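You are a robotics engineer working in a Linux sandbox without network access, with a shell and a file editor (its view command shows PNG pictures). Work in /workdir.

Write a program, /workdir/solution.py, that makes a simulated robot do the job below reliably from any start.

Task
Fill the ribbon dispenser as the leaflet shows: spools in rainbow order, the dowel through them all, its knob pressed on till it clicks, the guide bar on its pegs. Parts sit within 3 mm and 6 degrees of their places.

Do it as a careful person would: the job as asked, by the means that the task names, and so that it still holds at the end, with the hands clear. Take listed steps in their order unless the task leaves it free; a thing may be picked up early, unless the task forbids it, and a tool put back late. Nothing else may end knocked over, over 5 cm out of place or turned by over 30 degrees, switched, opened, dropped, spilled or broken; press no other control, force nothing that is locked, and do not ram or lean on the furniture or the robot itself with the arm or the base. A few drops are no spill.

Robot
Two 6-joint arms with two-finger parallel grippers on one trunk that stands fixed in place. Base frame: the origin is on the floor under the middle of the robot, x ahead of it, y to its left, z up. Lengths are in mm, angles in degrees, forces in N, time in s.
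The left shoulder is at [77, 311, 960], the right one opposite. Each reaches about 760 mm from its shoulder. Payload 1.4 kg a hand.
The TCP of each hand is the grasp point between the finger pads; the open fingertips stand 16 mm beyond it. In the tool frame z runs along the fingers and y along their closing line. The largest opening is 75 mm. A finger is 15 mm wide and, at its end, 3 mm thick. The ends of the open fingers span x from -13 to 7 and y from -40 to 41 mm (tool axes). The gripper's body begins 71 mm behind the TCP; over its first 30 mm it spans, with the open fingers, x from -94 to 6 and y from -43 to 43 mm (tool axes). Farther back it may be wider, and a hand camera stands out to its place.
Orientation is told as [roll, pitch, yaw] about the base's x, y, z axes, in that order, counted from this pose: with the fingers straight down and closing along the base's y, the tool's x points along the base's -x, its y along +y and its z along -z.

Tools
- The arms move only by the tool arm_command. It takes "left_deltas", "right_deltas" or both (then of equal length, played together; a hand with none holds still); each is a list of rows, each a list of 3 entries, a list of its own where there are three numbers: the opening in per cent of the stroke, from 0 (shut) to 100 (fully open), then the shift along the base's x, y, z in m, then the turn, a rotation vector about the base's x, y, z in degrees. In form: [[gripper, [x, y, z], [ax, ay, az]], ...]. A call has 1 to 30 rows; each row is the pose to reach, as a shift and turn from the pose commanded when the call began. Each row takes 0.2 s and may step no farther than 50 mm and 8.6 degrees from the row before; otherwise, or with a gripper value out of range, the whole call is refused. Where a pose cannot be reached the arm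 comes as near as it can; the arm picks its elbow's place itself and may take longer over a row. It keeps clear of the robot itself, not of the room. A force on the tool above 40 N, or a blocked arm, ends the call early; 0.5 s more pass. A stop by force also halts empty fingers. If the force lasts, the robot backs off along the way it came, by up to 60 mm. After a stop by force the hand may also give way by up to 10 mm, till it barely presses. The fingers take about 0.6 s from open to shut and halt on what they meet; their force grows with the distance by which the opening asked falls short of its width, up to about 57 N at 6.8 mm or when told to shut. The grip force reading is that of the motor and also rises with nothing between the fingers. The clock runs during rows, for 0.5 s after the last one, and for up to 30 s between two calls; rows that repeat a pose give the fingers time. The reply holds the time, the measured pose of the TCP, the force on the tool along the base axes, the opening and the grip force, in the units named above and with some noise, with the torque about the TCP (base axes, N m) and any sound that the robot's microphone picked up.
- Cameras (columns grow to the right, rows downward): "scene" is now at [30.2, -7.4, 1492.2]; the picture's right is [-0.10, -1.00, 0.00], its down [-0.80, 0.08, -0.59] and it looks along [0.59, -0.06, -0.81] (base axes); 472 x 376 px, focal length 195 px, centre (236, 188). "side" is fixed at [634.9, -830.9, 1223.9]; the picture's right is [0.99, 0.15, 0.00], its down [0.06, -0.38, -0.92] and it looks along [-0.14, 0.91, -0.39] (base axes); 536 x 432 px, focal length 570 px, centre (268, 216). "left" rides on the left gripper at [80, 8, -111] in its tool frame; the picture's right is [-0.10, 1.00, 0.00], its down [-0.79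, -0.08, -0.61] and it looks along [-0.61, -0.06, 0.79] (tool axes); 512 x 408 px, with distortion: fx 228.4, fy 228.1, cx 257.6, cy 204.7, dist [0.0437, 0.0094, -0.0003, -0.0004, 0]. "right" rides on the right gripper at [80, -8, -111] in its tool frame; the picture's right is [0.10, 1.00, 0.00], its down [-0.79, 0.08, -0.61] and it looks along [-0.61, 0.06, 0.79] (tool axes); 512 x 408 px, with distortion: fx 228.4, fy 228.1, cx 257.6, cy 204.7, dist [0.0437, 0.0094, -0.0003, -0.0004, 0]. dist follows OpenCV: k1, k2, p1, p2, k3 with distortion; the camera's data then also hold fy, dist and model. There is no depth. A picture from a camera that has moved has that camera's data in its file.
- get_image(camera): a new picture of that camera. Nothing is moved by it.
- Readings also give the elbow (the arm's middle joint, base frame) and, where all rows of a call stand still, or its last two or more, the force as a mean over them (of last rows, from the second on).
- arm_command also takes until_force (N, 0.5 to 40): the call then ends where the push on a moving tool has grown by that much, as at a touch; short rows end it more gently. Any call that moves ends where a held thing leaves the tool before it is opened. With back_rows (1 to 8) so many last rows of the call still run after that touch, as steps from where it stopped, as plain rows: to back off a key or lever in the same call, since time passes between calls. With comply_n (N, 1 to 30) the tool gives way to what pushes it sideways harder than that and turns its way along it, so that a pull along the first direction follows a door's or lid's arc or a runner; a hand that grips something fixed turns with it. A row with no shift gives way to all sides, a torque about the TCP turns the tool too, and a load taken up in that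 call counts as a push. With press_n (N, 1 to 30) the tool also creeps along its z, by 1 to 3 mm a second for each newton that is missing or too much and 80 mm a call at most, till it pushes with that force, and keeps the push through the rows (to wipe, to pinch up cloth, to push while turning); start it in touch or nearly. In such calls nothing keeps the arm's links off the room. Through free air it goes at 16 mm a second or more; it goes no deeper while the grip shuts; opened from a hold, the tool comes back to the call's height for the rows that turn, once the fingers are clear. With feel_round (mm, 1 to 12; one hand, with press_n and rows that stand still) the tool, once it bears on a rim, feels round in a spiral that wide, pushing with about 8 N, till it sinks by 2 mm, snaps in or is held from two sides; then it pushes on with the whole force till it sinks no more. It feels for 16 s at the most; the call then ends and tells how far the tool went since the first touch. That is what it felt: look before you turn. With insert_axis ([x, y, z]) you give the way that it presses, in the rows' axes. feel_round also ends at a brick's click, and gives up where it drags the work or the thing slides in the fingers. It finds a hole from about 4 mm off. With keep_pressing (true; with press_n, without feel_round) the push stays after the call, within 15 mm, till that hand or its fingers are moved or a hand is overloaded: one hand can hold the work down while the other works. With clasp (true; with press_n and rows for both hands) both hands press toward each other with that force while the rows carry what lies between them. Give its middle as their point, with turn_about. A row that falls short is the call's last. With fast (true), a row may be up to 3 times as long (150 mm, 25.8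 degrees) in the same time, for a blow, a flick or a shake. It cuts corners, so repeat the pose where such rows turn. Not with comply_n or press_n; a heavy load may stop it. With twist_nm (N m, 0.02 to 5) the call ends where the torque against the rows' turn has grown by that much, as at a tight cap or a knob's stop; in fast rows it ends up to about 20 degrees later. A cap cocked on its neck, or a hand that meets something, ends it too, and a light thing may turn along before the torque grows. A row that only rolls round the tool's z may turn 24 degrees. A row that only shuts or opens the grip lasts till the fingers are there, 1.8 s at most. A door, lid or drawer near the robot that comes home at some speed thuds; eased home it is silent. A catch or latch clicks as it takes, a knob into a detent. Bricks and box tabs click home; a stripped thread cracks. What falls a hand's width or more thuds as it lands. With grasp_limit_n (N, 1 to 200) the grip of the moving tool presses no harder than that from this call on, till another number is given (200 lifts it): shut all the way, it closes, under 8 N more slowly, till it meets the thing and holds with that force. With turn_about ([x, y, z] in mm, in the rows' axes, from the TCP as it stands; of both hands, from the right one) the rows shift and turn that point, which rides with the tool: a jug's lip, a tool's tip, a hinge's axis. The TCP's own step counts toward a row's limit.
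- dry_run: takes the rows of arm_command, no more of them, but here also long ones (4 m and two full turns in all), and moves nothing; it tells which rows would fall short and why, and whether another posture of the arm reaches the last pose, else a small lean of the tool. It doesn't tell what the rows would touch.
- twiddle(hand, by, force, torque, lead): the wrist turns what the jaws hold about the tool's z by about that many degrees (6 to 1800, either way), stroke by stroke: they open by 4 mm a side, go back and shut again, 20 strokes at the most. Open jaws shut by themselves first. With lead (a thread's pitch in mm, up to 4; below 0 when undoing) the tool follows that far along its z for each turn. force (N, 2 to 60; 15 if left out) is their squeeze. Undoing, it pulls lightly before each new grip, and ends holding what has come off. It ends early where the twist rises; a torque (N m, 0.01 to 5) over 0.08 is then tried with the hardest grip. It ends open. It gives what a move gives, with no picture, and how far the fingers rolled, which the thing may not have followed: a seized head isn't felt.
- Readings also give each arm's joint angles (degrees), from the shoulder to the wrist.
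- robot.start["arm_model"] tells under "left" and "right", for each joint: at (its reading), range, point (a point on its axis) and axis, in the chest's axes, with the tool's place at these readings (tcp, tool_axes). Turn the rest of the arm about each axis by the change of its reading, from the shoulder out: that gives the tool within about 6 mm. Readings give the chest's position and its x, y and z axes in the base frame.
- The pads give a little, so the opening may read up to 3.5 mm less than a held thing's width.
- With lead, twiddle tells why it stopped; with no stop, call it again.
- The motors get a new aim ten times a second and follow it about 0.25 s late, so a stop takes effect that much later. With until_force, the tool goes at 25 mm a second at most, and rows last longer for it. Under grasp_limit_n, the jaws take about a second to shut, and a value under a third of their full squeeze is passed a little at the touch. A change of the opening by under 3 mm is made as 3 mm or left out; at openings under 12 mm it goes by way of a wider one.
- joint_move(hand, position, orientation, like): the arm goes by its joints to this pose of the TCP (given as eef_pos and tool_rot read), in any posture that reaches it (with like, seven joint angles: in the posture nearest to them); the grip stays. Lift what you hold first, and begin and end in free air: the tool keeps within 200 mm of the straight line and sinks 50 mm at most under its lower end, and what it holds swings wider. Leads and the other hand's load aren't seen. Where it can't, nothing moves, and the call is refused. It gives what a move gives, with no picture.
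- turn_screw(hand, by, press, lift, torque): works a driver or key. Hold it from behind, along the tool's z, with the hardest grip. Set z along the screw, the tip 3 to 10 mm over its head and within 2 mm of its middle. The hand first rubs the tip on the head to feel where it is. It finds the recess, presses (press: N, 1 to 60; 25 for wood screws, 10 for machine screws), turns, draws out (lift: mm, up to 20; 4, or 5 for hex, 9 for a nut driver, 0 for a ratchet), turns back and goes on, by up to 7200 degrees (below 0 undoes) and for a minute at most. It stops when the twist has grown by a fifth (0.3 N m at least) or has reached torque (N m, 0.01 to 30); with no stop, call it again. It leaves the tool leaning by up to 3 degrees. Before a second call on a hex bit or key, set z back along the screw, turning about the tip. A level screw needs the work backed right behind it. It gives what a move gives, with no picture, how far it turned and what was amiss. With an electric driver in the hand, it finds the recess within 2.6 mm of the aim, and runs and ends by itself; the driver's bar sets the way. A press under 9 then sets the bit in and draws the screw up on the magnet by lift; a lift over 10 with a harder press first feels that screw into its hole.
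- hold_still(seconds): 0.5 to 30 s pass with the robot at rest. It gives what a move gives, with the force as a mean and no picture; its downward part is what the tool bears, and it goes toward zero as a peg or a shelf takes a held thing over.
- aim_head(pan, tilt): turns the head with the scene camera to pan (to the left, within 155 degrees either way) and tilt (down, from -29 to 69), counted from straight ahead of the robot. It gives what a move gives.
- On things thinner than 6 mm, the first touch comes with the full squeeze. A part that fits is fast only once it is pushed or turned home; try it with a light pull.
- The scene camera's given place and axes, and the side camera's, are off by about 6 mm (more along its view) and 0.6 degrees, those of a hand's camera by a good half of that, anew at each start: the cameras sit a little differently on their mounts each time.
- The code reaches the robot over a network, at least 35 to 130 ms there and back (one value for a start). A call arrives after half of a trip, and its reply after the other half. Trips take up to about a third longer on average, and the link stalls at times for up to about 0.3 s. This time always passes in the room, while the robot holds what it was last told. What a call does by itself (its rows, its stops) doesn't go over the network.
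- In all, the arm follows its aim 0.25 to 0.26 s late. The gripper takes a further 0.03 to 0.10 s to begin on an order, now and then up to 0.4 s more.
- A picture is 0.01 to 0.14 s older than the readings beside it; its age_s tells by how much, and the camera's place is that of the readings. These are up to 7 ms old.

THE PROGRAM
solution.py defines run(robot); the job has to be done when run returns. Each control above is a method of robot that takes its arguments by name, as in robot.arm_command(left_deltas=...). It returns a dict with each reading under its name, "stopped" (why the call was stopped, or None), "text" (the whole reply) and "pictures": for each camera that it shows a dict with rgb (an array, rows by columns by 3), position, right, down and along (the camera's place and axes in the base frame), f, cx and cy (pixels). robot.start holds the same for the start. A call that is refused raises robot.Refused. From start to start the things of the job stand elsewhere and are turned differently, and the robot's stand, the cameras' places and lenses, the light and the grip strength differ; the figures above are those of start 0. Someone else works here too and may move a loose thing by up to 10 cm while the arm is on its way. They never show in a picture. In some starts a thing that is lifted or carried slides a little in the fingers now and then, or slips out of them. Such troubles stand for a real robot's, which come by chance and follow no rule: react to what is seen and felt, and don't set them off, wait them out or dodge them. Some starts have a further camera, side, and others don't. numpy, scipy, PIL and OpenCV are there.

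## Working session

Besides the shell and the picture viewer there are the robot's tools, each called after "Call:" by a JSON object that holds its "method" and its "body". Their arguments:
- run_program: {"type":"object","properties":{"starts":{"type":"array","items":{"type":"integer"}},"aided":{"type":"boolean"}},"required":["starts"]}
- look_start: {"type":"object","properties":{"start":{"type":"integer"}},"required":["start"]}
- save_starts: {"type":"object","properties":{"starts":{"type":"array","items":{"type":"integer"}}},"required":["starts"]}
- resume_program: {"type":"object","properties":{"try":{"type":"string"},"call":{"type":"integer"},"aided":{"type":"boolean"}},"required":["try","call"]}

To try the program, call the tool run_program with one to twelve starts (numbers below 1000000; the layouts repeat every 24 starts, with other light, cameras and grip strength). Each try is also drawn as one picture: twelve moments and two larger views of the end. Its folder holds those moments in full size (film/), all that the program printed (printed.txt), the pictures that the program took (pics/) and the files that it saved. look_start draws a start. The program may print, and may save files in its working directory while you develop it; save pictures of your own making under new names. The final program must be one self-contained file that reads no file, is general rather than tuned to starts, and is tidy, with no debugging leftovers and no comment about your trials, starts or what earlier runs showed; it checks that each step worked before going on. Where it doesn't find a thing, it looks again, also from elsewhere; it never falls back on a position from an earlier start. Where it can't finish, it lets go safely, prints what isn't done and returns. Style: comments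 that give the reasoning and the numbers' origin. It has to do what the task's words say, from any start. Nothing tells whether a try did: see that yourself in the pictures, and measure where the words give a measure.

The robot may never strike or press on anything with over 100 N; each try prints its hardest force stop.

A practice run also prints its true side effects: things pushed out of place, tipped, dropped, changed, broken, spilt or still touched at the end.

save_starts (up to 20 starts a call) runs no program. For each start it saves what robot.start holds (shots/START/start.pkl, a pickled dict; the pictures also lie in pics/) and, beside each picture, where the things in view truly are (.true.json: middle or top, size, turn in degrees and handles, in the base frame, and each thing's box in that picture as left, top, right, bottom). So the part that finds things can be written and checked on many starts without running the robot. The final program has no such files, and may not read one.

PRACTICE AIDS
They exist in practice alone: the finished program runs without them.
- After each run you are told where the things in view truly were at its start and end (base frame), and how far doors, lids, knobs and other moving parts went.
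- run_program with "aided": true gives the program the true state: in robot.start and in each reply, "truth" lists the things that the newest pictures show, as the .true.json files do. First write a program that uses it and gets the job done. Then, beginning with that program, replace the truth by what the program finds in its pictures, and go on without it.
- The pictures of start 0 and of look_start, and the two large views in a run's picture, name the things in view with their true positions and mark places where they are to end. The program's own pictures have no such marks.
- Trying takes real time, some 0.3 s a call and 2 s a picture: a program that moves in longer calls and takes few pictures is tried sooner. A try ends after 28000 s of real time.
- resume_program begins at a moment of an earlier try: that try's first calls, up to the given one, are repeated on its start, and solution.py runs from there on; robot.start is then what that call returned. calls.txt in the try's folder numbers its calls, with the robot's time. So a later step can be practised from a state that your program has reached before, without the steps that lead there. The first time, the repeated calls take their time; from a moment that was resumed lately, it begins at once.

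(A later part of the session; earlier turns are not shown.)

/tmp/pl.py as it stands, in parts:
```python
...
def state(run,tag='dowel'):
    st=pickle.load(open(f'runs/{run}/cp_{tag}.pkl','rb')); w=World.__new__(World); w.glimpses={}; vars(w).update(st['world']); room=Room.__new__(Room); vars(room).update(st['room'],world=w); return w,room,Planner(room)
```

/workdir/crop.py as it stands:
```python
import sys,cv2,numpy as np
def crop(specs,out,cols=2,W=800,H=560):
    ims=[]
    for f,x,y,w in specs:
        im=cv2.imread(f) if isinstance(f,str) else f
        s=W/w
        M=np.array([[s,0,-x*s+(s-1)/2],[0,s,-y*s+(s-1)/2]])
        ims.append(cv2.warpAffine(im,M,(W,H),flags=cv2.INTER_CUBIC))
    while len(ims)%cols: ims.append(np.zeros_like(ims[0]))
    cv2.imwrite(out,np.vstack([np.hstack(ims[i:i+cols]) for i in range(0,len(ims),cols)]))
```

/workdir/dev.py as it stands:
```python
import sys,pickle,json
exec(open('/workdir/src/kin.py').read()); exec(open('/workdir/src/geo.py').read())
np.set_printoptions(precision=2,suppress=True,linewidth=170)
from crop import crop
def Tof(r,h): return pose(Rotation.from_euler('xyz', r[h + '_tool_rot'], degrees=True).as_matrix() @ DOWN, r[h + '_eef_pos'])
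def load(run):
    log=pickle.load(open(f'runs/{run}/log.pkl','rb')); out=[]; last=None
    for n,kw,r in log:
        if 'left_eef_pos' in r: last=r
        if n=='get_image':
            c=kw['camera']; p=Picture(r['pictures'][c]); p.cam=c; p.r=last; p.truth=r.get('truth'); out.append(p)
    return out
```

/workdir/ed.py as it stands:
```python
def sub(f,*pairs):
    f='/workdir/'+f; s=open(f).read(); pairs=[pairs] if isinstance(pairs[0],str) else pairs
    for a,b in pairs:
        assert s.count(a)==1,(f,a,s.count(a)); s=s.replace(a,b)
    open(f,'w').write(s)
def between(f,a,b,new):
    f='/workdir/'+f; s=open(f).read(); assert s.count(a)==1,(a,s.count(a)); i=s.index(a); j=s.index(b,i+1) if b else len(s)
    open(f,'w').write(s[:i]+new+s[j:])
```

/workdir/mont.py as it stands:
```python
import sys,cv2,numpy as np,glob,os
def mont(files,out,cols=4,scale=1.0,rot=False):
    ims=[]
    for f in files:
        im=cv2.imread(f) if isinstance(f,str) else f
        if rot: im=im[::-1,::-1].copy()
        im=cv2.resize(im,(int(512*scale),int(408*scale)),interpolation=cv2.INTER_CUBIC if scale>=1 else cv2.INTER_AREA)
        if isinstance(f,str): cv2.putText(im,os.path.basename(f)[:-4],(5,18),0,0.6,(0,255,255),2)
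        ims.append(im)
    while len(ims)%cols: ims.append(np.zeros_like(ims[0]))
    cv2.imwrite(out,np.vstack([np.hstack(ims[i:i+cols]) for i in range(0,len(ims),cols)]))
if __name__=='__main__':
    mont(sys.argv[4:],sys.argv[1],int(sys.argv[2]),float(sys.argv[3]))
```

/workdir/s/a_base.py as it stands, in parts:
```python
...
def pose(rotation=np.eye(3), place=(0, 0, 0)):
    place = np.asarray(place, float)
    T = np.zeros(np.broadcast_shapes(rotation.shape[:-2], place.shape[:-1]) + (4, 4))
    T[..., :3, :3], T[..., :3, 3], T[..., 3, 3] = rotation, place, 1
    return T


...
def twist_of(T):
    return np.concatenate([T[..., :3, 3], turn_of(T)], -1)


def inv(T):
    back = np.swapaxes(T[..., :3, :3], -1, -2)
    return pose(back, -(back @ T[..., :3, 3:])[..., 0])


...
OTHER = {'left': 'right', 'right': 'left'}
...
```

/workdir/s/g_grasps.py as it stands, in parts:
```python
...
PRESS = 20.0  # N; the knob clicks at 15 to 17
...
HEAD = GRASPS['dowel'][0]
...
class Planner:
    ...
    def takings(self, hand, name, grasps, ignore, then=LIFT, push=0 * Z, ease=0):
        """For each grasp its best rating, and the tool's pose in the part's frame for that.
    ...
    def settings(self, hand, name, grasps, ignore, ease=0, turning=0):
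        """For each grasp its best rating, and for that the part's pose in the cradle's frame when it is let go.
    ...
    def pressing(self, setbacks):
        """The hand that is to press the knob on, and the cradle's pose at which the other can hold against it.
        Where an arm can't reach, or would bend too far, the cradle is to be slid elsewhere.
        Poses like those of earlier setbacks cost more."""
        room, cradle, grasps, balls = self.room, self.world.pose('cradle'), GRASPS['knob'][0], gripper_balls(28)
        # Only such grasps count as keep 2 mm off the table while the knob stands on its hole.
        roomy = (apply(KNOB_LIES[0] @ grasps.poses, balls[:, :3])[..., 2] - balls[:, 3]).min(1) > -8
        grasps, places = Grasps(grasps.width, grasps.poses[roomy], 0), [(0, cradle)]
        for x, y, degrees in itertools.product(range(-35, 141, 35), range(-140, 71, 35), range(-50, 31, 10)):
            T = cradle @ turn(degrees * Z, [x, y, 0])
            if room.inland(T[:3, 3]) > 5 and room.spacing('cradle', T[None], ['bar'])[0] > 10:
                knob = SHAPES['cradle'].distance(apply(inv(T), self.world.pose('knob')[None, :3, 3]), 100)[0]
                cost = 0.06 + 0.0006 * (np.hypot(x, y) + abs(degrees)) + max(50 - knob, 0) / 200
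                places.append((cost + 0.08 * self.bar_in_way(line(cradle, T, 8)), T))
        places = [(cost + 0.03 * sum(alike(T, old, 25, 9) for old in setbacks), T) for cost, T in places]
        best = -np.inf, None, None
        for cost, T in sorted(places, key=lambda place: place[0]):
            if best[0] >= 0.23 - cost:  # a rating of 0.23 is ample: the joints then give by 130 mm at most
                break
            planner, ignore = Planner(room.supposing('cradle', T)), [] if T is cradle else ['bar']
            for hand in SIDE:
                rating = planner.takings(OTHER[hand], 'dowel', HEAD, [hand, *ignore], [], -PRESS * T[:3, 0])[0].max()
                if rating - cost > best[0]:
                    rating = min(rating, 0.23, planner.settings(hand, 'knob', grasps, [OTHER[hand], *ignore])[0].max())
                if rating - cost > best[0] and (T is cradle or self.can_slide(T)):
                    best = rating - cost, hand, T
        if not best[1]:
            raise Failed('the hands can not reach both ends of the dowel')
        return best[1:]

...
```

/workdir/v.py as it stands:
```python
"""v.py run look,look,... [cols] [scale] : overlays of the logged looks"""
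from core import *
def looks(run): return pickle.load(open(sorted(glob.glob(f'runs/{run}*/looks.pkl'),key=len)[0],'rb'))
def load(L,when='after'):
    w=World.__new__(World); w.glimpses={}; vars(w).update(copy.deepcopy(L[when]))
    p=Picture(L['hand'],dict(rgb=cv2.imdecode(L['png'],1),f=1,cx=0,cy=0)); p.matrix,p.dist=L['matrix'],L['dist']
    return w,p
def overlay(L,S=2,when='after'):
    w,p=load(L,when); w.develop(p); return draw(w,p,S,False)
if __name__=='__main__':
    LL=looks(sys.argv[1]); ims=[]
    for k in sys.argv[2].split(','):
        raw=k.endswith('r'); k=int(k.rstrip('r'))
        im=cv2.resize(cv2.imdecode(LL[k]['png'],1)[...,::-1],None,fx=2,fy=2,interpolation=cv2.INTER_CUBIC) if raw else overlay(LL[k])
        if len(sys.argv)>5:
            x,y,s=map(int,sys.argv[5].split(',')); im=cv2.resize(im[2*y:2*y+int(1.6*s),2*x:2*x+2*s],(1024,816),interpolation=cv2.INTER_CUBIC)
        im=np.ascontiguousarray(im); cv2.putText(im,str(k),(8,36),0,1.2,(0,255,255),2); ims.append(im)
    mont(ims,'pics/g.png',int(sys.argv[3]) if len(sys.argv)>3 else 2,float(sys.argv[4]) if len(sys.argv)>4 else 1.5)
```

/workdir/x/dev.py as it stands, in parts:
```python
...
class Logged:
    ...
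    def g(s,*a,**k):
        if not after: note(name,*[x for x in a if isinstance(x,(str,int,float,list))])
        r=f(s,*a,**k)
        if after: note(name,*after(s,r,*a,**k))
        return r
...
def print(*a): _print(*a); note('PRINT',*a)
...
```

```bash
cd /workdir; cat s/f_room.py s/e_rig.py s/z_run.py; cat pl.py
```

```text
# ----------------------------------------------------------------------------------------- room

ARM_RADIUS = 45.0
# The robot keeps clear of itself by a coarser model. It refuses rows that bring the arms' middle lines within
# 130 mm, such a line within some 75 of a finger and 114 of a camera, or the grippers within some 35.
ARM_BERTH = 65.0
MARGINS = {'platform': 5, 'left': 35, 'right': 35}
# An idle hand waits in front of its own shoulder, well above the table.
PARKED = {hand: joints_at(hand, moved(FINGERS_DOWN, [230, 335 * side, 1020])) for hand, side in SIDE.items()}


def arm_balls(hand, q):
    """Balls along the upper arm and along the forearm, which starts 60 mm beside the elbow."""
    moves, levels = links(hand, q), [(1, 20, (80, 145, 210, 264)), (2, -40, (285, 360, 435, 509)), (3, -40, [583])]
    return np.stack([apply(moves[..., link, :, :], FOOT[hand] + [x, 0, z])
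                     for link, x, heights in levels for z in heights], -2)


def platform_gap(hand, q, opening):
    """The robot refuses rows that bring a gripper within some 6 mm of the platform, going by the readings."""
    balls = gripper_balls(opening)
    return (PLATFORM.distance(apply(tool_at(hand, q), balls[:, :3]), 90) - balls[:, 3]).min(-1) - 6


def paced(hand, path, mm=38.0, degrees=7.0):
    """Rows along a finely sampled path, evenly fast but for a soft start and end. Near the stretch the shoulder and
    elbow turn far for a short way, and from 4 degrees a row they set the arm swinging by a centimetre and more."""
    poses = tool_at(hand, path)
    steps = np.max([norm(np.diff(poses[:, :3, 3], axis=0)) / mm, norm(turn_of(inv(poses[:-1]) @ poses[1:])) / degrees,
                    np.abs(np.diff(path[:, 1:3], axis=0)).max(1) / max(mm / 6, 2.4)], 0)
    along = np.r_[0, np.cumsum(steps + 1e-9)]
    count = int(np.ceil(along[-1] + 2)) if along[-1] > 1 else 1
    pace = np.minimum(np.minimum(np.arange(count) + 1, count - np.arange(count)), 3)
    return np.transpose([np.interp(along[-1] * np.cumsum(pace) / pace.sum(), along, joint) for joint in path.T])


class Room:
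    """What the hands may not touch, and ways around it."""

    def __init__(self, world):
        self.world = world
        # The room's walls, the leaflet and other people's things have no model. The arms keep to the convex
        # space around what is surely free: where the hands began, the robot's platform, the space in front
        # of it well above the table, and the space around the parts.
        began = [apply(world.tool(hand), gripper_balls(STROKE)[:, :3]) for hand in SIDE]
        front = [(x, y, z) for x, z in ((-90, TABLE_Z), (480, TABLE_Z + 190)) for y in (-380, 380)]
        self.free, self.walls, self.admitted = np.vstack([*began, front]), None, {}
        self.ground = np.zeros((0, 2))  # where parts have stood; the table between them is known to be there
        self.widen(PLATFORM.corners, 0, 0)

    def widen(self, points, low=50, high=80):
        """The space widens upward, as the leaflet leans back; but a wall may stand 90 mm from a part."""
        ring = turns(Z, range(0, 360, 45))[:, :3, 0]
        more = [(points[:, None] + radius * ring + up * Z).reshape(-1, 3) for radius, up in ((low, -20), (high, 70))]
        corners = np.vstack([self.free, *more])
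        hull = ConvexHull(np.vstack([corners, corners * [1, 1, 0] + 2000 * Z]))
        self.free, self.walls = hull.points[hull.vertices], np.unique(hull.equations.round(4), axis=0)

    def supposing(self, name, state):
        """This room with an arm at other readings, or with a part at another pose on the table."""
        room = copy.copy(self)
        room.world, room.admitted = self.world.fork(), dict(self.admitted)
        if name in SIDE:
            room.world.q[name] = state
        else:
            room.world.put(name, 'table', state, spread(1, 1))
            room.admit(name)
        return room

    def admit(self, name):
        """There is room around a part, and for the dowel and the knob to come at the cradle's ends."""
        T, corners = self.world.pose(name), SHAPES[name].corners
        if norm(T[:3, 3] - self.admitted.get(name, 0)) > 15:
            self.admitted[name] = T[:3, 3]
            box = list(itertools.product(*zip(corners.min(0), corners.max(0))))
            self.widen(apply(T, box + [(340, 11, 37), (200, 50, 37), (-230, 50, 37)] * (name == 'cradle')))
            self.ground = np.vstack([self.ground, apply(T, box)[:, :2]])

    def inland(self, points):
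        """How far points lie within the known part of the table."""
        borders = ConvexHull(self.ground).equations
        return -(points[..., :2] @ borders[:, :2].T + borders[:, 2]).max(-1)

    def spacing(self, name, T, ignore=()):
        """How far a part would be from the other things on the table, at each of a stack of poses."""
        points, own = apply(T, SHAPES[name].skin[::2]), (name, *SIDE, *ignore)
        return np.min([shape.distance(apply(inv(place), points), 80).min(-1)
                       for key, (shape, place) in self.world.scene().items()
                       if key not in own and self.world.carrier(key) not in own], 0)

    def balls(self, T, opening, load):
        """Centres and radii that cover a gripper and its load, given as (name, pose in the tool's frame)."""
        balls = gripper_balls(opening)
        if load:
            corners = apply(load[1], SHAPES[load[0]].skin)
            balls = np.vstack([balls, np.c_[corners, np.zeros(len(corners))]])
        return apply(T, balls[:, :3]), balls[:, 3]

    def held(self, hand):
        name = self.world.load(hand)
        return name and (name, self.world.between(hand, name))

    def clearance(self, hand, T, opening, load=None, ignore=(), enough=30.0):
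        """The least distance from anything, for each of a stack of tool poses; told up to `enough`."""
        world, other = self.world, OTHER[hand]
        centres, radii = self.balls(T, opening, load)
        outer = np.flatnonzero(radii + (np.arange(len(radii)) % 11 == 0))  # the big balls and a sample of the points
        arm = arm_balls(hand, joints_at(hand, T))
        gaps = [centres[..., 2] - radii - TABLE_Z]
        for middles, radius in ((centres[:, outer], radii[outer]), (arm[:, 3::2], ARM_RADIUS)):
            gaps.append(20 - radius - (middles @ self.walls[:, :3].T + self.walls[:, 3]).max(-1))
        low, high = (centres - radii[:, None]).min(1) - enough, (centres + radii[:, None]).max(1) + enough
        for name, (shape, place) in world.scene().items():
            corners = apply(place, shape.corners)
            margin = MARGINS.get(name, 0)
            near = ((low < corners.max(0) + margin) & (high > corners.min(0) - margin)).all(1)
            if near.any() and name not in (hand, *ignore) and world.carrier(name) not in (hand, *ignore):
                gaps.append(np.full((len(T), 1), enough))
                gap = shape.distance(apply(inv(place), centres[near]), enough + radii + margin) - radii
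                gaps[-1][near, 0] = gap.min(1) - margin
        near = (PLATFORM.distance(centres[:, outer], 90) - radii[outer]).min(1) < 45
        if near.any():
            gaps.append(np.full((len(T), 1), enough))
            gaps[-1][near, 0] = platform_gap(hand, world.readings_for(hand, T[near]), opening)
        # Where an arm reaches across, its elbow comes down to the edge of the platform.
        gaps.append(PLATFORM.distance(arm, enough + ARM_BERTH) - ARM_BERTH)
        if other not in ignore:
            theirs, sizes = self.balls(world.tool(other), world.opening[other], None)
            gaps += [norm(arm - centre) - 1.5 * size - 75
                     for i, (centre, size) in enumerate(zip(theirs, sizes)) if size or i % 11 == 0]
            for centre in arm_balls(other, world.q[other]):
                gaps += [norm(centres[:, outer] - centre) - 1.5 * radii[outer] - 75, norm(arm - centre) - 2 * ARM_BERTH]
        return np.minimum(np.min([gap.min(-1) for gap in gaps], 0), enough)

    def clearance_at(self, hand, q, ignore=()):
        return self.clearance(hand, self.world.tool(hand, q=q), self.world.opening[hand], self.held(hand), ignore)

    def route(self, hand, goal):
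        """A path to the readings `goal`: straight in the joints, or by way of higher places, or of such that
        a random search finds."""
        world, start = self.world, self.world.q[hand]
        ends = self.clearance_at(hand, np.array([start, goal]))

        def raised(q, by):
            T = world.tool(hand, q=q)
            inward = unit(FOOT[hand] - T[:3, 3]) * [by / 3, by / 3, 0]
            return np.clip(world.readings_for(hand, moved(T, by * Z + inward)), LOW, HIGH)

        def rated(first, last, via=None):
            stops = np.array([start, first, (first + last) / 2 if via is None else via, last, goal])
            path = np.vstack([np.linspace(a, b, int(np.abs(b - a).max() / 2) + 2) for a, b in zip(stops, stops[1:])])
            # A path needs 20 mm of room, but near its ends no more than they have.
            places = tool_at(hand, path)[:, :3, 3]
            need = np.minimum(20, np.min([ends[i] - 2 + 0.3 * norm(places - places[i]) for i in (0, -1)], 0))
            lack = np.maximum(need - self.clearance_at(hand, path), 0)
            return lack.max() + 0.05 * lack.sum(), lack.max(), stops, path

        best = rated(start, goal)
        lifts = [(30, 30), (70, 0), (0, 70), (70, 70), (140, 140), (30, 30), (100, 100)]
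        for i in range(150):
            if best[1] <= i / 25:
                break
            if i < len(lifts):
                trial = rated(raised(start, lifts[i][0]), raised(goal, lifts[i][1]), PARKED[hand] if i > 4 else None)
            else:
                change = world.random.normal(0, world.random.choice([4, 10, 25]), (3, 6))
                change *= world.random.random((3, 1)) < 0.6
                trial = rated(*np.clip(best[2][[1, 3, 2]] + change, LOW, HIGH))
            best = min(best, trial, key=lambda rating: rating[0])
        if best[1] > 12:
            raise Failed(f'the {hand} hand has no free way')
        return paced(hand, best[3])

    def views(self, hand, target, near, far):
        """Postures in which the target stands in the part of the picture that the fingers leave clear."""
        world, count = self.world, 12000
        aside = world.random.uniform([-0.5, -0.35, 1], [-0.1, 0.35, 1], (count, 3))
        sight = LENS[hand][:3, 3] + unit(aside) * world.random.uniform(near, far, (count, 1))
        T = pose(Rotation.random(count, world.random).as_matrix(), target) @ shift(-sight)
        T = T[(T[:, 2, 2] < 0.1) & (leeway(joints_at(hand, T)) > 3)]
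        q = world.readings_for(hand, T)
        return q[leeway(q) > 3][:500]


# ------------------------------------------------------------------------------------------ rig

# Each kind of part's weight (N), from how far it pulls the arm down, and its centre of mass.
WEIGHTS = {'spool': (0.25, (0, 0, 0)), 'dowel': (0.15, (-60, 0, 0)), 'knob': (0.07, (0, 0, 0)), 'bar': (0.3, (0, 0, 0))}


class Rig:
    """The robot's calls. Paths are given as joint readings; every reply goes into the world."""

    def __init__(self, robot):
        self.robot, self.reply = robot, robot.start
        self.aim = {hand: self.reading(hand) for hand in SIDE}  # the commanded pose, which no reply tells
        self.adrift = dict.fromkeys(SIDE, 0)  # after a stop the aim is a guess, till so many free moves have told it
        self.grip = {hand: STROKE for hand in SIDE}
        self.heard = ''
        self.world = World(self.aim)
        self.pictures = {hand: Picture(hand, robot.start['pictures'][hand]) for hand in SIDE}

    def reading(self, hand):
        rotation = Rotation.from_euler('xyz', self.reply[hand + '_tool_rot'], degrees=True).as_matrix()
        return pose(rotation, self.reply[hand + '_eef_pos']) @ FINGERS_DOWN

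    def effort(self, hand, q, point, force):
        """How far the joints' commands have to lie beyond q for a force at a point of the tool's frame."""
        true = q + self.world.joint_errors(hand, q, 0, self.world.x)
        return torques(hand, links(hand, true), apply(tool_at(hand, true), point), force[..., None, :]) / STIFFNESS

    def bearing(self, hand, q):
        """The commands that hold the joints at q against the weight of the load."""
        name = self.world.load(hand)
        if not name:
            return q
        weight, centre = WEIGHTS[kind(name)]
        return q + self.effort(hand, q, apply(self.world.between(hand, name), centre), weight * Z)

    def ways(self, hand, path):
        """Which way each joint goes at each row; a turn back by less than a quarter degree counts in part."""
        steps = np.diff(path, axis=0, prepend=[self.world.q[hand]]) / 0.12
        ways = itertools.accumulate(steps, lambda way, step: np.clip(way + step, -1, 1), initial=self.world.way[hand])
        return np.array(list(ways)[1:])

    def send(self, aims, ways):
        """One call. For each hand that takes part: a stack of poses, and the way its joints go last."""
        count, rows = max(map(len, aims.values())), {}
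        for hand, poses in aims.items():
            poses = poses[np.minimum(np.arange(count), len(poses) - 1)]
            shifts, spins = (poses - self.aim[hand])[:, :3, 3] / 1000, turn_of(poses @ inv(self.aim[hand]))
            opening = 100 * self.grip[hand] / STROKE
            rows[hand + '_deltas'] = [[opening, a.tolist(), b.tolist()] for a, b in zip(shifts, spins)]
        try:
            self.reply = self.robot.arm_command(**rows)
        except self.robot.Refused as refusal:
            raise Failed(f'a move was refused: {refusal}') from None
        for hand in SIDE:
            self.world.arm_moved(hand, joints_at(hand, self.reading(hand)), ways.get(hand, self.world.way[hand]))
            self.world.opening[hand] = self.reply[hand + '_opening']
        self.heard += self.reply.get('heard', '')
        self.aim.update({hand: poses[-1] for hand, poses in aims.items()})
        # A row that falls short ends the call like a stop, but is told under a key of its own.
        return self.reply['stopped'] or next((why for key, why in self.reply.items() if 'out of reach' in key), None)

    def rest(self, hands):
        """Gives the arms a second to come to rest."""
        self.send({hand: self.aim[hand][None].repeat(5, 0) for hand in hands}, {})

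    def command(self, aims, ways):
        """Returns why the call was stopped, if it was."""
        stopped = self.send(aims, ways)
        if stopped:
            self.rest(aims)
            for hand in aims:
                self.guess_aim(hand)
                self.adrift[hand] = 3
        return stopped

    def guess_aim(self, hand):
        """Right to a millimetre after a move through free air, and to some ten after a stop."""
        self.aim[hand] = tool_at(hand, self.bearing(hand, self.world.q[hand]) + LAG * self.world.way[hand])

    def follow(self, hand, path):
        """Leads a hand along a path. Returns why it was stopped, if it was."""
        while len(path):
            # A call has 30 rows at most, and beyond a quarter turn their rotation vectors spread apart.
            within = np.cumprod(norm(turn_of(inv(self.aim[hand]) @ tool_at(hand, path[:29]))) < 90).sum()
            part, path = np.split(path, [max(within, 1)])
            ways = self.ways(hand, part)
            commands = tool_at(hand, np.clip(self.bearing(hand, part) + LAG * ways, LOW + 0.3, HIGH - 0.3))
            before = self.world.q[hand]
            stopped = self.command({hand: commands[[*range(len(part)), -1]]}, {hand: ways[-1]})
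            if stopped:
                return stopped
            if self.adrift[hand] and norm(self.world.q[hand] - before) > 5:
                self.guess_aim(hand)
                self.adrift[hand] -= 1
        return None

    def shake(self, hand, q):
        """A shiver that dies away leaves each joint in the middle of its friction's dead band."""
        fading = [0.8, -0.7, 0.6, -0.5, 0.45, -0.4, 0.35, -0.3, 0.2, -0.1, 0, 0]
        swings = np.outer(fading, [0.6, 0.8, -1.2, 1, 0.8, 0.8])
        return self.command({hand: tool_at(hand, self.bearing(hand, q) + swings)}, {hand: np.zeros(6)})

    def press(self, pushes):
        """For each hand: a short path, a point of the tool's frame, and the force that it is to push with at each
        row. The soft joints need the command some 5 mm further on for each newton, and turned by a degree."""
        aims, ways = {}, {}
        for hand, (path, point, forces) in pushes.items():
            way = self.ways(hand, path)
            commands = self.bearing(hand, path) + LAG * way + self.effort(hand, path, point, forces)
            aims[hand], ways[hand] = tool_at(hand, commands), way[-1]
        self.command(aims, ways)

    def relax(self, hand):
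        """Takes the command back to where the arm is, so that it presses no more."""
        start = joints_at(hand, self.aim[hand])
        path = paced(hand, np.linspace(start, self.bearing(hand, self.world.q[hand]), 20), 25, 4)
        self.command({hand: tool_at(hand, path)}, {hand: np.zeros(6)})
        self.adrift[hand] = 3

    def set_grip(self, hand, opening):
        self.grip[hand] = min(opening, STROKE)
        self.command({hand: self.aim[hand][None]}, {})
        return self.world.opening[hand]

    def picture(self, hand):
        self.pictures[hand] = Picture(hand, self.robot.get_image(camera=hand)['pictures'][hand])
        return self.pictures[hand]




def run(robot):
    job = Job(robot)
    try:
        job.begin()
        job.fill()
        job.close()
    except SETBACKS as why:
        print(why)
    finally:
        job.retire()
    job.report()
from v import *
def state(run,tag='dowel'):
    st=pickle.load(open(f'runs/{run}/cp_{tag}.pkl','rb')); w=World.__new__(World); w.glimpses={}; vars(w).update(st['world']); room=Room.__new__(Room); vars(room).update(st['room'],world=w); return w,room,Planner(room)
```

```bash
cd /workdir; cat s/a_base.py; cat x/all3.py; cat lg.sh
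```

```text
"""Fill the ribbon dispenser: six spools, the dowel, its knob and the guide bar.

The arms' readings are off by millimetres and degrees, while the fits are about a millimetre wide.
So the program matches solid models of the parts to the hand cameras' pictures, and one Kalman
filter holds the places of the parts together with the errors of both arms. Every move is planned
in that filter's frame, and every step is looked at before the next begins.

Lengths are in mm and angles in degrees; a pose is a 4 x 4 matrix, and most functions take stacks.
"""
import contextlib
import copy
import functools
import itertools

import cv2
import numpy as np
from scipy.spatial import ConvexHull
from scipy.spatial.transform import Rotation

X, Y, Z = np.eye(3)
TABLE_Z = 740.0


class Failed(Exception):
    """A step did not work; the message says what was seen or felt."""


# What a step may end in. A picture that shows too little of a part can leave its fit without a solution.
SETBACKS = (Failed, ValueError, ArithmeticError, LookupError, cv2.error)


# ---------------------------------------------------------------------------------------- poses

def norm(v):
    return np.linalg.norm(v, axis=-1)


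def unit(v):
    return np.asarray(v, float) / (norm(v)[..., None] + 1e-12)


def pose(rotation=np.eye(3), place=(0, 0, 0)):
    place = np.asarray(place, float)
    T = np.zeros(np.broadcast_shapes(rotation.shape[:-2], place.shape[:-1]) + (4, 4))
    T[..., :3, :3], T[..., :3, 3], T[..., 3, 3] = rotation, place, 1
    return T


def shift(place):
    return pose(place=place)


def turn(vector, place=(0, 0, 0)):
    """The pose of a rotation vector."""
    vector = np.asarray(vector, float)
    matrix = Rotation.from_rotvec(vector.reshape(-1, 3), degrees=True).as_matrix()
    return pose(matrix.reshape(vector.shape + (3,)), place)


def turns(axis, angles):
    return turn(np.multiply.outer(np.asarray(angles, float), axis))


def turn_of(T):
    vector = Rotation.from_matrix(T[..., :3, :3].reshape(-1, 3, 3)).as_rotvec(degrees=True)
    return vector.reshape(T.shape[:-2] + (3,))


def twist(six):
    """The pose of six numbers: a shift and a rotation vector."""
    return turn(six[..., 3:], six[..., :3])


def twist_of(T):
    return np.concatenate([T[..., :3, 3], turn_of(T)], -1)


def inv(T):
    back = np.swapaxes(T[..., :3, :3], -1, -2)
    return pose(back, -(back @ T[..., :3, 3:])[..., 0])


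def apply(T, points):
    points = np.asarray(points, float)
    if points.ndim == 1:
        return T[..., :3, :3] @ points + T[..., :3, 3]
    return points @ np.swapaxes(T[..., :3, :3], -1, -2) + T[..., None, :3, 3]


def moved(T, by):
    """T shifted along the axes of the frame that it is given in."""
    return shift(by) @ T


def line(start, end, count):
    """Poses on the straight way from one pose to another."""
    return start @ twist(np.linspace(0, 1, count)[:, None] * twist_of(inv(start) @ end))


def alike(one, two, mm, degrees):
    off = twist_of(inv(one) @ two)
    return norm(off[:3]) < mm and norm(off[3:]) < degrees


def angle(a, b):
    return np.degrees(np.arccos(np.clip((unit(a) * unit(b)).sum(-1), -1, 1)))


# ----------------------------------------------------------------------------------------- arms
# The chain of robot.start["arm_model"] with all joints at zero, without its idle third joint.

SIDE = {'left': 1.0, 'right': -1.0}
OTHER = {'left': 'right', 'right': 'left'}
FOOT = {hand: np.array([60, 300 * side, 960]) for hand, side in SIDE.items()}
JOINT_POINTS = np.array([[0, 0, 0], [20, 0, 0], [20, 0, 264], [-40, 0, 509], [-40, 0, 583], [-40, 0, 583.0]])
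WRIST = np.array([-44, 0, -166.3])  # where the last two axes meet, in the tool frame
LOW = np.array([-148, -88, 22, -88, 2, -118.0])  # at 14 degrees the elbow is straight, and the arm lashes about
HIGH = np.array([173, 118, 175, 88, 178, 118.0])
FINGERS_DOWN = pose(np.diag([-1.0, 1.0, -1.0]))
# The hand cameras' given places and axes (right, down, along), in the tool frame.
LENS = {hand: turn(5.6 * side * Z, [80.3, 8 * side, -111.1]) @ turn(-37.75 * Y) @ turn(90 * Z)
        for hand, side in SIDE.items()}
# Friction holds each joint so many degrees behind its command (measured by moving to and fro).
LAG = np.array([0.17, 0.38, 0.24, 0.2, 0.25, 0.19])
# A joint's torque for each degree that it is held off its command (N m), from the readings under a push.
STIFFNESS = np.radians([80, 80, 80, 10, 10, 10])


def joint_axes(hand):
    return np.array([-SIDE[hand] * Z, Y, Y, Y, -SIDE[hand] * X, Y])


def links(hand, q):
    """How far each of the six links has moved from its place at zero."""
    steps = turn(q[..., None] * joint_axes(hand))
    points = FOOT[hand] + JOINT_POINTS
    steps[..., :3, 3] = points - (steps[..., :3, :3] @ points[..., None])[..., 0]
    return np.stack(list(itertools.accumulate(np.moveaxis(steps, -3, 0), np.matmul)), -3)


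def tool_at(hand, q):
    at_zero = turn(SIDE[hand] * 90 * X, FOOT[hand] + JOINT_POINTS[5]) @ shift(-WRIST)
    return links(hand, q)[..., 5, :, :] @ at_zero


def joint_places(hand, moves):
    return (moves[..., :3, :3] @ (FOOT[hand] + JOINT_POINTS)[..., None])[..., 0] + moves[..., :3, 3]


def joints_at(hand, T):
    """The joint angles for a pose, elbow up. Beyond its reach the elbow falls below its range."""
    side, x, z = SIDE[hand], T[..., :3, 0], T[..., :3, 2]
    wrist = apply(T, WRIST) - FOOT[hand]
    out = unit(wrist * [1, 1, 0])
    pitch = np.arctan2((z * out).sum(-1), z[..., 2]) % (2 * np.pi)
    far, high = (wrist * out).sum(-1) - 20 - 74 * np.sin(pitch), wrist[..., 2] - 74 * np.cos(pitch)
    upper, fore, crook, span = 264.0, np.hypot(245, 60), np.arctan2(60, 245), np.hypot(far, high)
    elbow = np.arccos(np.clip((span ** 2 - upper ** 2 - fore ** 2) / (2 * upper * fore), -1, 1))
    shoulder = np.arctan2(far, high) - np.arctan2(fore * np.sin(elbow), upper + fore * np.cos(elbow))
    unrolled = out * np.cos(pitch)[..., None] - Z * np.sin(pitch)[..., None]
    q = np.degrees(np.stack([
        -side * np.arctan2(out[..., 1], out[..., 0]), shoulder, elbow + crook, pitch - shoulder - elbow - crook,
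        np.arccos(np.clip(-side * (z * np.cross(Z, out)).sum(-1), -1, 1)),
        -side * np.arctan2((np.cross(unrolled, x) * z).sum(-1), (unrolled * x).sum(-1))], -1))
    q[..., 2] -= np.maximum(span - upper - fore, 0)
    return q


def leeway(q):
    """Degrees to the nearest joint limit. The elbow's count less: near the stretch they are worth
    little reach. The wrist's last two axes fall in line at the ends of the fifth joint's range."""
    return (np.minimum(q - LOW, HIGH - q) * [1, 1, 0.3, 1, 0.5, 1]).min(-1)


def torques(hand, moves, point, force):
    """The torque on each joint (N m) of a force at a point."""
    axes = (moves[..., :3, :3] @ joint_axes(hand)[..., None])[..., 0]
    return (np.cross(point[..., None, :] - joint_places(hand, moves), force / 1000) * axes).sum(-1)


def joint_loads(hand, q):
    """Gravity's torque on each joint, from rough masses at the elbow, the wrist and the gripper."""
    moves = links(hand, q)
    places = joint_places(hand, moves)
    gripper = apply(moves[..., 5, :, :], FOOT[hand] + JOINT_POINTS[5] + [9, -66 * SIDE[hand], 0])
    return sum(torques(hand, moves, place, -9.81 * kg * Z) * (np.arange(6) < joints)
               for place, kg, joints in ((places[..., 2, :], 1.3, 2), (places[..., 3, :], 1.15, 3), (gripper, 0.9, 6)))


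def experiment(job,robot):
    w=job.world
    try:
        if not RESUME: job.begin()
        if w.carrier('dowel')=='table' and not os.environ.get('DONE'): job.fill(); checkpoint(job,'spools')
        job.close()
    except Failed as why: print(why)
    finally: job.retire()
    job.report()
_fit=Job.fit
def fit(s,n):
    was=s.in_place(n); _fit(s,n)
    if not was and n not in RAINBOW: checkpoint(s,n); print(n,np.round(s.off_home(n),1),'at %.0fs'%STATE['robot'].clock)
Job.fit=fit
#!/bin/bash
# lg.sh RUN from to [width] : the log's lines of those calls
awk -v a=$2 -v b=$3 '$1+0>=a && $1+0<=b && $2 ~ /s$/' runs/$1/log.txt | grep -av "hardest press of base, trunk or arm so far: [0-9]* N'\]$" | grep -av "search \|viewpoint" | sed -E 's/ +/ /g; s/ \([0-9.]+s\)//; s/\[ /[/g; s/(red|ora|yel|gre|blu|pur) [0-9.]+\/[0-9]+( ![0-9]+)?,? ?//g' | cut -c1-${4:-170}
```

```bash
cd /workdir; export OMP_NUM_THREADS=1; cat core.py | head -30; cat > /tmp/q.py <<'E'
from pl import *
import cProfile,pstats,time
w,room,P=state('024_start114')
pr=cProfile.Profile(); pr.enable()
t=time.time(); h,T=P.pressing([]); print(h,np.round(twist_of(inv(w.pose('cradle'))@T)),time.time()-t)
pr.disable(); pstats.Stats(pr).sort_stats('cumtime').print_stats(22)
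E
timeout 500 python3 - < /tmp/q.py 2>&1 | cut -c1-150 | tail -40
```

```text
import sys,pickle,json,time,glob,os
for f in sorted(glob.glob('/workdir/s/[a-y]_*.py')): exec(compile(open(f).read(),f,'exec'))
np.set_printoptions(precision=2,suppress=True,linewidth=190)
from mont import mont
from crop import crop
def Tof(r,h): return pose(Rotation.from_euler('xyz', r[h + '_tool_rot'], degrees=True).as_matrix(), r[h + '_eef_pos'])@FINGERS_DOWN
def draw(w,p,S=2,blind=True):
    im=np.clip(p.rgb,0,255).astype(np.uint8)[...,::-1].copy()
    if blind:
        e=cv2.morphologyEx(p.blind,cv2.MORPH_GRADIENT,np.ones((2,2)))>0; im[e]=(255,0,255)
    im=cv2.resize(im,None,fx=S,fy=S,interpolation=cv2.INTER_CUBIC); cam=w.camera(p.hand); sc=w.scene()
    for n in filter(w.knows,w.parts):
        pts=w.probes(p,n,cam,sc)[0]
        if len(pts):
            for u in p.project(apply(inv(cam)@sc[n][1],pts)): cv2.circle(im,tuple(np.round((u*S+(S-1)/2)*8).astype(int)),7,(0,255,0),-1,cv2.LINE_AA,3)
    return im
NAMES={'dispenser cradle':'cradle','guide bar':'bar','end knob':'knob','spool dowel':'dowel',**{c+' satin spool':c for c in RAINBOW}}
def middle(w,n):
    return apply(w.pose(n),{'cradle':[0,0,33.5],'dowel':[-98,0,0]}.get(n,[0,0,0]))
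def pics(run):
    """yields (hand, data, readings{hand:q}, openings) for each picture of a log"""
    log=pickle.load(open(f'runs/{run}/log.pkl','rb')); last=log[0][2]
    truth={NAMES[t['name']]:t for _,_,r in log for t in r.get('truth',[]) if t['name'] in NAMES}
    out=[(h,last['pictures'][h],last) for h in SIDE]
    for n,kw,r in log:
        if 'left_eef_pos' in r: last=r
        if n=='get_image' and kw['camera'] in SIDE: out.append((kw['camera'],r['pictures'][kw['camera']],last))
    return out,truth
def feed(w,r):
    for h in SIDE:
left [ 35. -70.   0.  -0.   0. -40.] 147.3793592453003
         5025111 function calls (5000823 primitive calls) in 147.380 seconds

   Ordered by: cumulative time
   List reduced from 291 to 22 due to restriction <22>

   ncalls  tottime  percall  cumtime  percall filename:lineno(function)
        1    0.043    0.043  147.378  147.378 /workdir/s/g_grasps.py:192(pressing)
      525    0.547    0.001  143.048    0.272 /workdir/s/g_grasps.py:56(rate)
      358    0.396    0.001  140.411    0.392 /workdir/s/g_grasps.py:85(takings)
     1016   16.960    0.017  104.622    0.103 /workdir/s/f_room.py:103(clearance)
    13384   14.920    0.001   65.205    0.005 /workdir/s/b_shapes.py:118(distance)
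   273459   47.312    0.000   47.312    0.000 {method 'reduce' of 'numpy.ufunc' objects}
    88652    0.272    0.000   38.376    0.000 {method 'max' of 'numpy.ndarray' objects}
    36893   11.120    0.000   28.283    0.001 /workdir/s/b_shapes.py:35(distance)
     5442    0.331    0.000   16.850    0.003 /workdir/s/d_world.py:79(joint_errors)
     5442    0.161    0.000   16.453    0.003 /workdir/s/a_base.py:181(joint_loads)
     1377    0.105    0.000   16.160    0.012 /workdir/s/d_world.py:93(readings_for)
    16851    5.333    0.000   14.619    0.001 /workdir/s/a_base.py:175(torques)
    10026    7.838    0.001   14.390    0.001 /workdir/s/a_base.py:133(links)
    50849   13.361    0.000   13.644    0.000 /workdir/s/a_base.py:83(apply)
     5629    0.101    0.000   10.583    0.002 {built-in method builtins.sum}
    21768    0.428    0.000   10.482    0.000 /workdir/s/a_base.py:186(<genexpr>)
      355    0.133    0.000    7.078    0.020 /workdir/s/f_room.py:19(platform_gap)
    42153    3.294    0.000    6.159    0.000 /workdir/s/a_base.py:53(turn)
    22293    5.953    0.000    5.953    0.000 /workdir/s/a_base.py:146(joint_places)
     1344    0.104    0.000    5.820    0.004 /workdir/s/d_world.py:127(scene)
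     2918    1.920    0.001    4.675    0.002 /workdir/s/a_base.py:150(joints_at)
```

```bash
cd /workdir; export OMP_NUM_THREADS=1; cat > /tmp/e.py <<'E'
from ed import *
sub('s/g_grasps.py', """                rating = planner.takings(OTHER[hand], 'dowel', HEAD, [hand, *ignore], [], -PRESS * T[:3, 0])[0].max()
                if rating - cost > best[0]:
                    rating = min(rating, 0.23, planner.settings(hand, 'knob', grasps, [OTHER[hand], *ignore])[0].max())
""", """                rating = min(0.23, planner.settings(hand, 'knob', grasps, [OTHER[hand], *ignore])[0].max())
                if rating - cost > best[0]:
                    holds = planner.takings(OTHER[hand], 'dowel', HEAD, [hand, *ignore], [], -PRESS * T[:3, 0])[0]
                    rating = min(rating, holds.max())
""")
E
python3 - < /tmp/e.py; cat > /tmp/q.py <<'E'
from pl import *
import time
for run in ['024_start114','024_start112','024_start110','024_start113','024_start115','024_start116','024_start117']:
    try: w,room,P=state(run)
    except Exception as e: print(run,e); continue
    t=time.time()
    try: h,T=P.pressing([]); print(run,h,np.round(twist_of(inv(w.pose('cradle'))@T)),round(time.time()-t),flush=True)
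    except Failed as e: print(run,e)
E
timeout 560 python3 - < /tmp/q.py 2>&1 | cut -c1-150 | tail -40
```

```text
024_start114 left [ 35. -70.   0.  -0.   0. -40.] 39
024_start112 left [  0. -35.  -0.   0.   0. -30.] 43
024_start110 left [  0.   0.   0.  -0.  -0. -20.] 8
024_start113 left [  0.   0.   0.  -0.   0. -40.] 35
024_start115 left [ 0.  0.  0. -0. -0. 20.] 8
024_start116 left [  0.   0.   0.  -0.  -0. -20.] 7
024_start117 left [0. 0. 0. 0. 0. 0.] 3
```

```bash
cd /workdir; export OMP_NUM_THREADS=1; (DONE=6 timeout 560 python3 fake.py 18 x/all3.py > /tmp/f18.txt 2>&1 &) ; sed -n 1,40p fake.py | cut -c1-220; for r in 118 119 122 121; do echo == $r; grep -a -n "^[a-z]*: \|^[a-z ]*: " runs/024_start$r/printed.txt | head; done
```

```text
"""fake.py layouts [exp.py] : the program's logic on a robot without errors, contacts or pictures"""
from core import *
exec(open('x/dev.py').read().split('_study=World.study')[0])
class Refused(Exception): pass
class Fake:
    Refused=Refused
    def __init__(s,n):
        s.start=pickle.load(open(f'shots/{n%100}/start.pkl','rb')); s.T={h:Tof(s.start,h) for h in SIDE}; s.op={h:75. for h in SIDE}; s.clock=0; s.n=0; s.truth={}; s.log=[]; s.rows=0
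    def reply(s):
        r={'clock':s.clock,'stopped':None,'text':''}; r.update({'heard':'snap'} if getattr(s,'click',0) else {}); s.click=0
        for h in SIDE:
            T=s.T[h]@inv(FINGERS_DOWN); r.update({h+'_eef_pos':T[:3,3],h+'_tool_rot':Rotation.from_matrix(T[:3,:3]).as_euler('xyz',degrees=True),h+'_opening':s.op[h],h+'_wrist_force':np.zeros(3)})
        return r
    def arm_command(s,**k):
        s.n+=1; w=s.job.world
        for h in SIDE:
            rows=k.get(h+'_deltas')
            if rows:
                assert 1<=len(rows)<=30,len(rows)
                a=np.array([[0,0,0]]+[r[1] for r in rows])*1000; b=np.array([[0,0,0]]+[r[2] for r in rows])
                assert norm(np.diff(a,axis=0)).max()<50 and norm(np.diff(b,axis=0)).max()<8.6,('step',norm(np.diff(a,axis=0)).max(),norm(np.diff(b,axis=0)).max())
                if not getattr(s,'pressing',0): s.T[h]=pose(turn(b[-1])[:3,:3]@s.job.rig.aim[h][:3,:3],s.job.rig.aim[h][:3,3]+a[-1])
                o=rows[-1][0]*.75
                if o<1 and s.op[h]>1 and not w.load(h) and s.job.rig.grip[h]==0:
                    p=s.T[h][:3,3]+8*s.T[h][:3,2]; n=min(w.parts,key=lambda n:SHAPES[n].distance(apply(inv(w.pose(n)),p[None]),500)[0])
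                    s.op[h]={'spool':54,'knob':22,'bar':16,'cradle':60,'dowel':22 if norm(w.pose('dowel')[:3,3]-p)<25 else 9}[kind(n)]-1.2
                elif o>=1: s.op[h]=o
                n=len(rows)
        s.clock+=0.2*n+0.8; return s.reply()
    def get_image(s,camera): s.n+=1; s.clock+=1.5; return {'pictures':s.start['pictures']}
LAG[:]=0
for k in WEIGHTS: WEIGHTS[k]=(0,WEIGHTS[k][1])
def fstudy(w,p,wanted=()):
    cam=w.camera(p.hand); seen=set(); sc=w.scene()
    for n in w.parts:
        pts=apply(w.pose(n),SHAPES[n].skin[::3]); c=apply(inv(cam),pts); uv=p.project(c); ok=(c[:,2]>40)&(uv>5).all(1)&(uv<p.size-5).all(1)&(norm(c)<700)
        if ok.any():
            own=cast(cam[:3,3],unit(pts[ok]-cam[:3,3]),sc)[2]
            if (own==n).sum()>0.08*min(len(pts),100): seen.add(n); w.misses[n]=0
    w.P*=0.05; p.blind=np.zeros(p.size[::-1],np.float32); note('look',p.hand[0],wanted or '',*['MISS '+n for n in wanted if n not in seen]); return seen
== 118
1:purple: the right hand is at the end of its reach
2:purple: the right hand is at the end of its reach
== 119
1:blue: the left hand was stopped (row 2 (row 2: the arm would meet the robot's body; short by 8.0 mm and 0.0 degrees))
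2:blue: the left hand was stopped (row 2 (row 2: the arm would meet the robot's body; short by 10.0 mm and 0.0 degrees))
3:dowel: the left hand is at the end of its reach
5:knob: the cradle was not seen where it was expected
6:knob: the cradle was not seen where it was expected
== 122
1:dowel: the dowel is stuck 2 mm short
3:knob: the cradle was not seen where it was expected
== 121
1:dowel: the tip did not find the hole
2:dowel: the tip did not find the hole
4:knob: the knob lies otherwise than planned
```

```bash
cd /workdir; grep -an "not seen where\|FAIL\|Failed" runs/024_start119/log.txt | cut -c1-160| head -12; grep -an "not seen where\|FAIL\|Failed" runs/024_start122/log.txt | cut -c1-160| head; grep -an "end of its reach" runs/024_start118/log.txt | cut -c1-160;  grep -an "did not find" runs/024_start121/log.txt | cut -c1-160
```

```text
341:229   576s PRINT knob: the cradle was not seen where it was expected
351:235   623s PRINT knob: the cradle was not seen where it was expected
314:229   575s PRINT knob: the cradle was not seen where it was expected
142:108   261s PRINT purple: the right hand is at the end of its reach
147:108   261s PRINT purple: the right hand is at the end of its reach
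253:174   407s PRINT dowel: the tip did not find the hole
338:222   496s PRINT dowel: the tip did not find the hole
```

```bash
cd /workdir; ./lg.sh 024_start119 205 250 170; echo; ./lg.sh 024_start122 215 240 170
```

```text
205 493s work_in l dowel at [2.3 -2.4 1. ] TRUE [1.7 0.3 -0.2]
206 493s look#65 r ('cradle', 'dowel') cra 0.95/88, bar 0.72/180 MISS dowel
206 493s watch dowel out 3.3 org [-0.6 -3. ] tip [-0.6 -3. ] sd [0.92 0.69 0.62] cradle [389.7 373.2] TRUE [1.7 0.3 -0.2]
207 497s slide l err [0.3 -1.3 -0.3] 0.3° F [-0.1 -0.3 -1.3]
209 499s look#66 r ('cradle', 'dowel') cra 0.90/110, bar 0.70/176 MISS dowel
210 499s look#67 l ('cradle', 'dowel') cra 0.85/124, bar 0.95/133, dow 0.64/14
210 499s watch dowel out 0.5 org [0.5 -0.8] tip [0.5 -0.8] sd [0.33 0.26 0.35] cradle [388. 374.1] TRUE [0.2 0.3 -0.2]
210 499s let_go left 30.6
211 503s set_grip l 30.6 -> 30.7
213 505s look#68 l ('dowel',) cra 0.85/106, bar 0.78/186, dow 0.82/22
213 505s CHECKPOINT dowel
213 505s PRINT dowel [0.8 0. ] at 505s
213 505s fetch knob ['left']
213 505s inspect knob
216 541s look#69 l ('knob',) cra 0.88/57 !16, dow 0.56/18, kno 1.00/17
216 541s park right
219 555s close_on left knob 22 0
219 555s approach left knob
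221 558s look#70 l ('knob',) cra 0.66/35, dow 0.78/18, kno 1.00/15
222 561s slide l err [-1.4 0.1 1.3] 0.5° F [1.2 -0.4 -0.3]
223 561s look#71 l ('knob',) cra 0.66/35, dow 0.60/20, kno 1.00/16
224 564s slide l err [-2.3 0.7 -0.3] 0.7° F [0.3 0. 0.2]
225 565s set_grip l 0 -> 20.6
226 567s seat_for knob held [-6.6 0. 8.2] axis [-0.62 0. 0.79] seat [-102. 11. 37.]
226 567s approach left cradle
229 576s look#72 l ('cradle',) kno 0.92/13 MISS cradle
229 576s PRINT knob: the cradle was not seen where it was expected
229 576s inspect cradle
233 589s look#73 l ('cradle',) cra 0.83/140 !16, bar 0.66/202, dow 0.83/23, kno 1.00/11
233 589s seat_for knob held [-9.1 -0.2 13.3] axis [-0.63 0. 0.78] seat [-102. 11. 37.]
233 589s approach left cradle
235 623s look#74 l ('cradle',) kno 0.93/14 MISS cradle
235 623s PRINT knob: the cradle was not seen where it was expected
235 623s park right
235 623s park right
235 623s inspect cradle
238 635s look#75 l ('cradle',) cra 0.79/154 !21, bar 0.58/195, dow 0.76/25, kno 1.00/12
238 635s set_down left
239 635s look#76 l ('knob',) cra 0.79/154, bar 0.60/194, dow 0.76/25, kno 1.00/12
239 635s park right
241 659s look#77 l ('knob',) cra 0.67/27, bar 0.97/39, dow 0.85/20, kno 1.00/14
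242 662s slide l err [-1.5 0.3 0.7] 0.5° F [-0.4 -0.7 0.1]
243 664s slide l err [-0.7 0.6 0.7] 0.5° F [-0.3 -0.2 0.6]
243 664s let_go left 28.6
244 665s set_grip l 28.6 -> 28.7
246 667s look#78 l ('knob',) cra 0.73/30, bar 0.99/67, kno 1.00/15
246 667s swing
246 667s fetch bar
246 667s park right
246 667s close_on left bar 16 0
246 667s approach left bar
248 695s look#79 l ('bar',) cra 0.88/109, bar 0.73/241
249 698s slide l err [-1. 0.3 -0.7] 0.5° F [0.4 0.2 -0.3]
250 698s look#80 l ('bar',) cra 0.68/108, bar 0.82/241

215 543s look#71 l ('cradle',) cra 0.89/134, 
215 543s fetch knob ['left']
215 543s inspect knob
217 548s look#72 l ('knob',) cra 0.97/33, kno 1.00/20
217 548s park right
217 548s close_on left knob 22 0
217 548s approach left knob
220 557s look#73 l ('knob',) kno 1.00/16
221 560s slide l err [-1.9 -1.6 -0.7] 0.6° F [-0.5 0.8 0.1]
222 560s look#74 l ('knob',) kno 1.00/17
223 563s slide l err [0.4 0.9 3.6] 0.3° F [-0.6 -0.5 0.6]
224 566s shake l dq [-0.11 -0.5 0.48 -0.33 -0.16 -0.59] [-0.5 0.2 1.3]
225 567s set_grip l 0 -> 20.7
226 569s seat_for knob held [-6.2 0. 10.8] axis [-0.64 0. 0.77] seat [-102. 11. 37.]
226 569s approach left cradle
229 575s look#75 l ('cradle',) bar 0.66/117 !25, kno 0.79/14 MISS cradle
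229 575s PRINT knob: the cradle was not seen where it was expected
229 575s inspect cradle
231 584s look#76 r ('cradle',) cra 0.89/123, dow 0.75/24
231 584s swing
231 584s set_down left
232 584s look#77 l ('knob',) cra 0.54/63, bar 0.64/119, kno 0.86/14
232 584s park right
235 610s look#78 l ('knob',) MISS knob
236 612s slide l err [-3.5 -0.2 -1.1] 0.3° F [-0.8 0. 0.1]
237 614s slide l err [-0.4 -0.3 2.8] 0.3° F [-0.7 0.4 -0.6]
237 614s let_go left 28.7
238 616s set_grip l 28.7 -> 28.6
240 618s look#79 l ('knob',) kno 1.00/18
240 618s grip_dowel [(<<run_path>.Grasps object at 0x7fc0bc7a0690>, [(array([[1. , 0.04, 0. , -25.18],
240 618s park right
240 618s close_on left dowel 22 0
240 618s approach left dowel
```

```bash
cd /workdir; ./lg.sh 024_start118 98 122 170; cat /tmp/f18.txt | tail -30 | cut -c1-170
```

```text
 98 239s set_grip l 59.8 -> 60.0
100 241s look#30 l ('blue',) cra 0.72/135, bar 0.97/160, dow 0.85/132
100 241s fetch purple
100 241s park left
101 249s close_on right purple 54 0
101 249s approach right purple
103 253s look#31 r ('purple',) 
104 255s slide r err [-0.3 -0.1 -1. ] 0.2° F [-0.9 -0.4 -0.2]
105 255s look#32 r ('purple',) 
106 257s slide r err [-1.6 -0.6 -0.9] 0.3° F [-0.7 -0.5 1. ]
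107 258s set_grip r 0 -> 52.8
108 261s seat_for purple held [-0.8 -0. 4.2] axis [0.98 0. -0.18] seat [70. 11. 37.]
108 261s approach right cradle
108 261s PRINT purple: the right hand is at the end of its reach
108 261s seat_for purple held [-0.8 -0. 4.2] axis [0.98 0. -0.18] seat [70. 11. 37.]
108 261s approach right cradle
108 261s PRINT purple: the right hand is at the end of its reach
108 261s park left
108 261s park left
108 261s set_down right
109 261s look#33 r ('purple',) 
109 261s park left
111 293s look#34 r ('purple',) dow 0.77/106
112 296s slide r err [-0.2 -0.1 1.1] 0.2° F [-0.2 0.4 0.3]
113 298s slide r err [-0.1 0.8 3. ] 0.3° F [0.2 0.3 1.8]
113 298s let_go right 60.8
114 298s set_grip r 60.8 -> 61.0
116 301s look#35 r ('purple',) dow 0.78/110
116 301s fetch purple
116 301s park right
117 310s close_on left purple 54 0
117 310s approach left purple
120 316s look#36 l ('purple',) dow 0.74/74
121 318s slide l err [-0.1 -0.1 0.1] 0.2° F [-1.8 2. 0.1]
122 318s look#37 l ('purple',) dow 0.73/62
```

```bash
cd /workdir; export OMP_NUM_THREADS=1; python3 v.py 024_start119 72,74 2 1 && cp pics/g.png pics/g1.png && python3 v.py 024_start122 75,78 2 1 && python3 -c "
import cv2,numpy as np
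a=cv2.imread('pics/g1.png');b=cv2.imread('pics/g.png');cv2.imwrite('pics/g.png',np.vstack([a,b]));print('ok',a.shape)"
```

```text
ok (408, 1024, 3)
```

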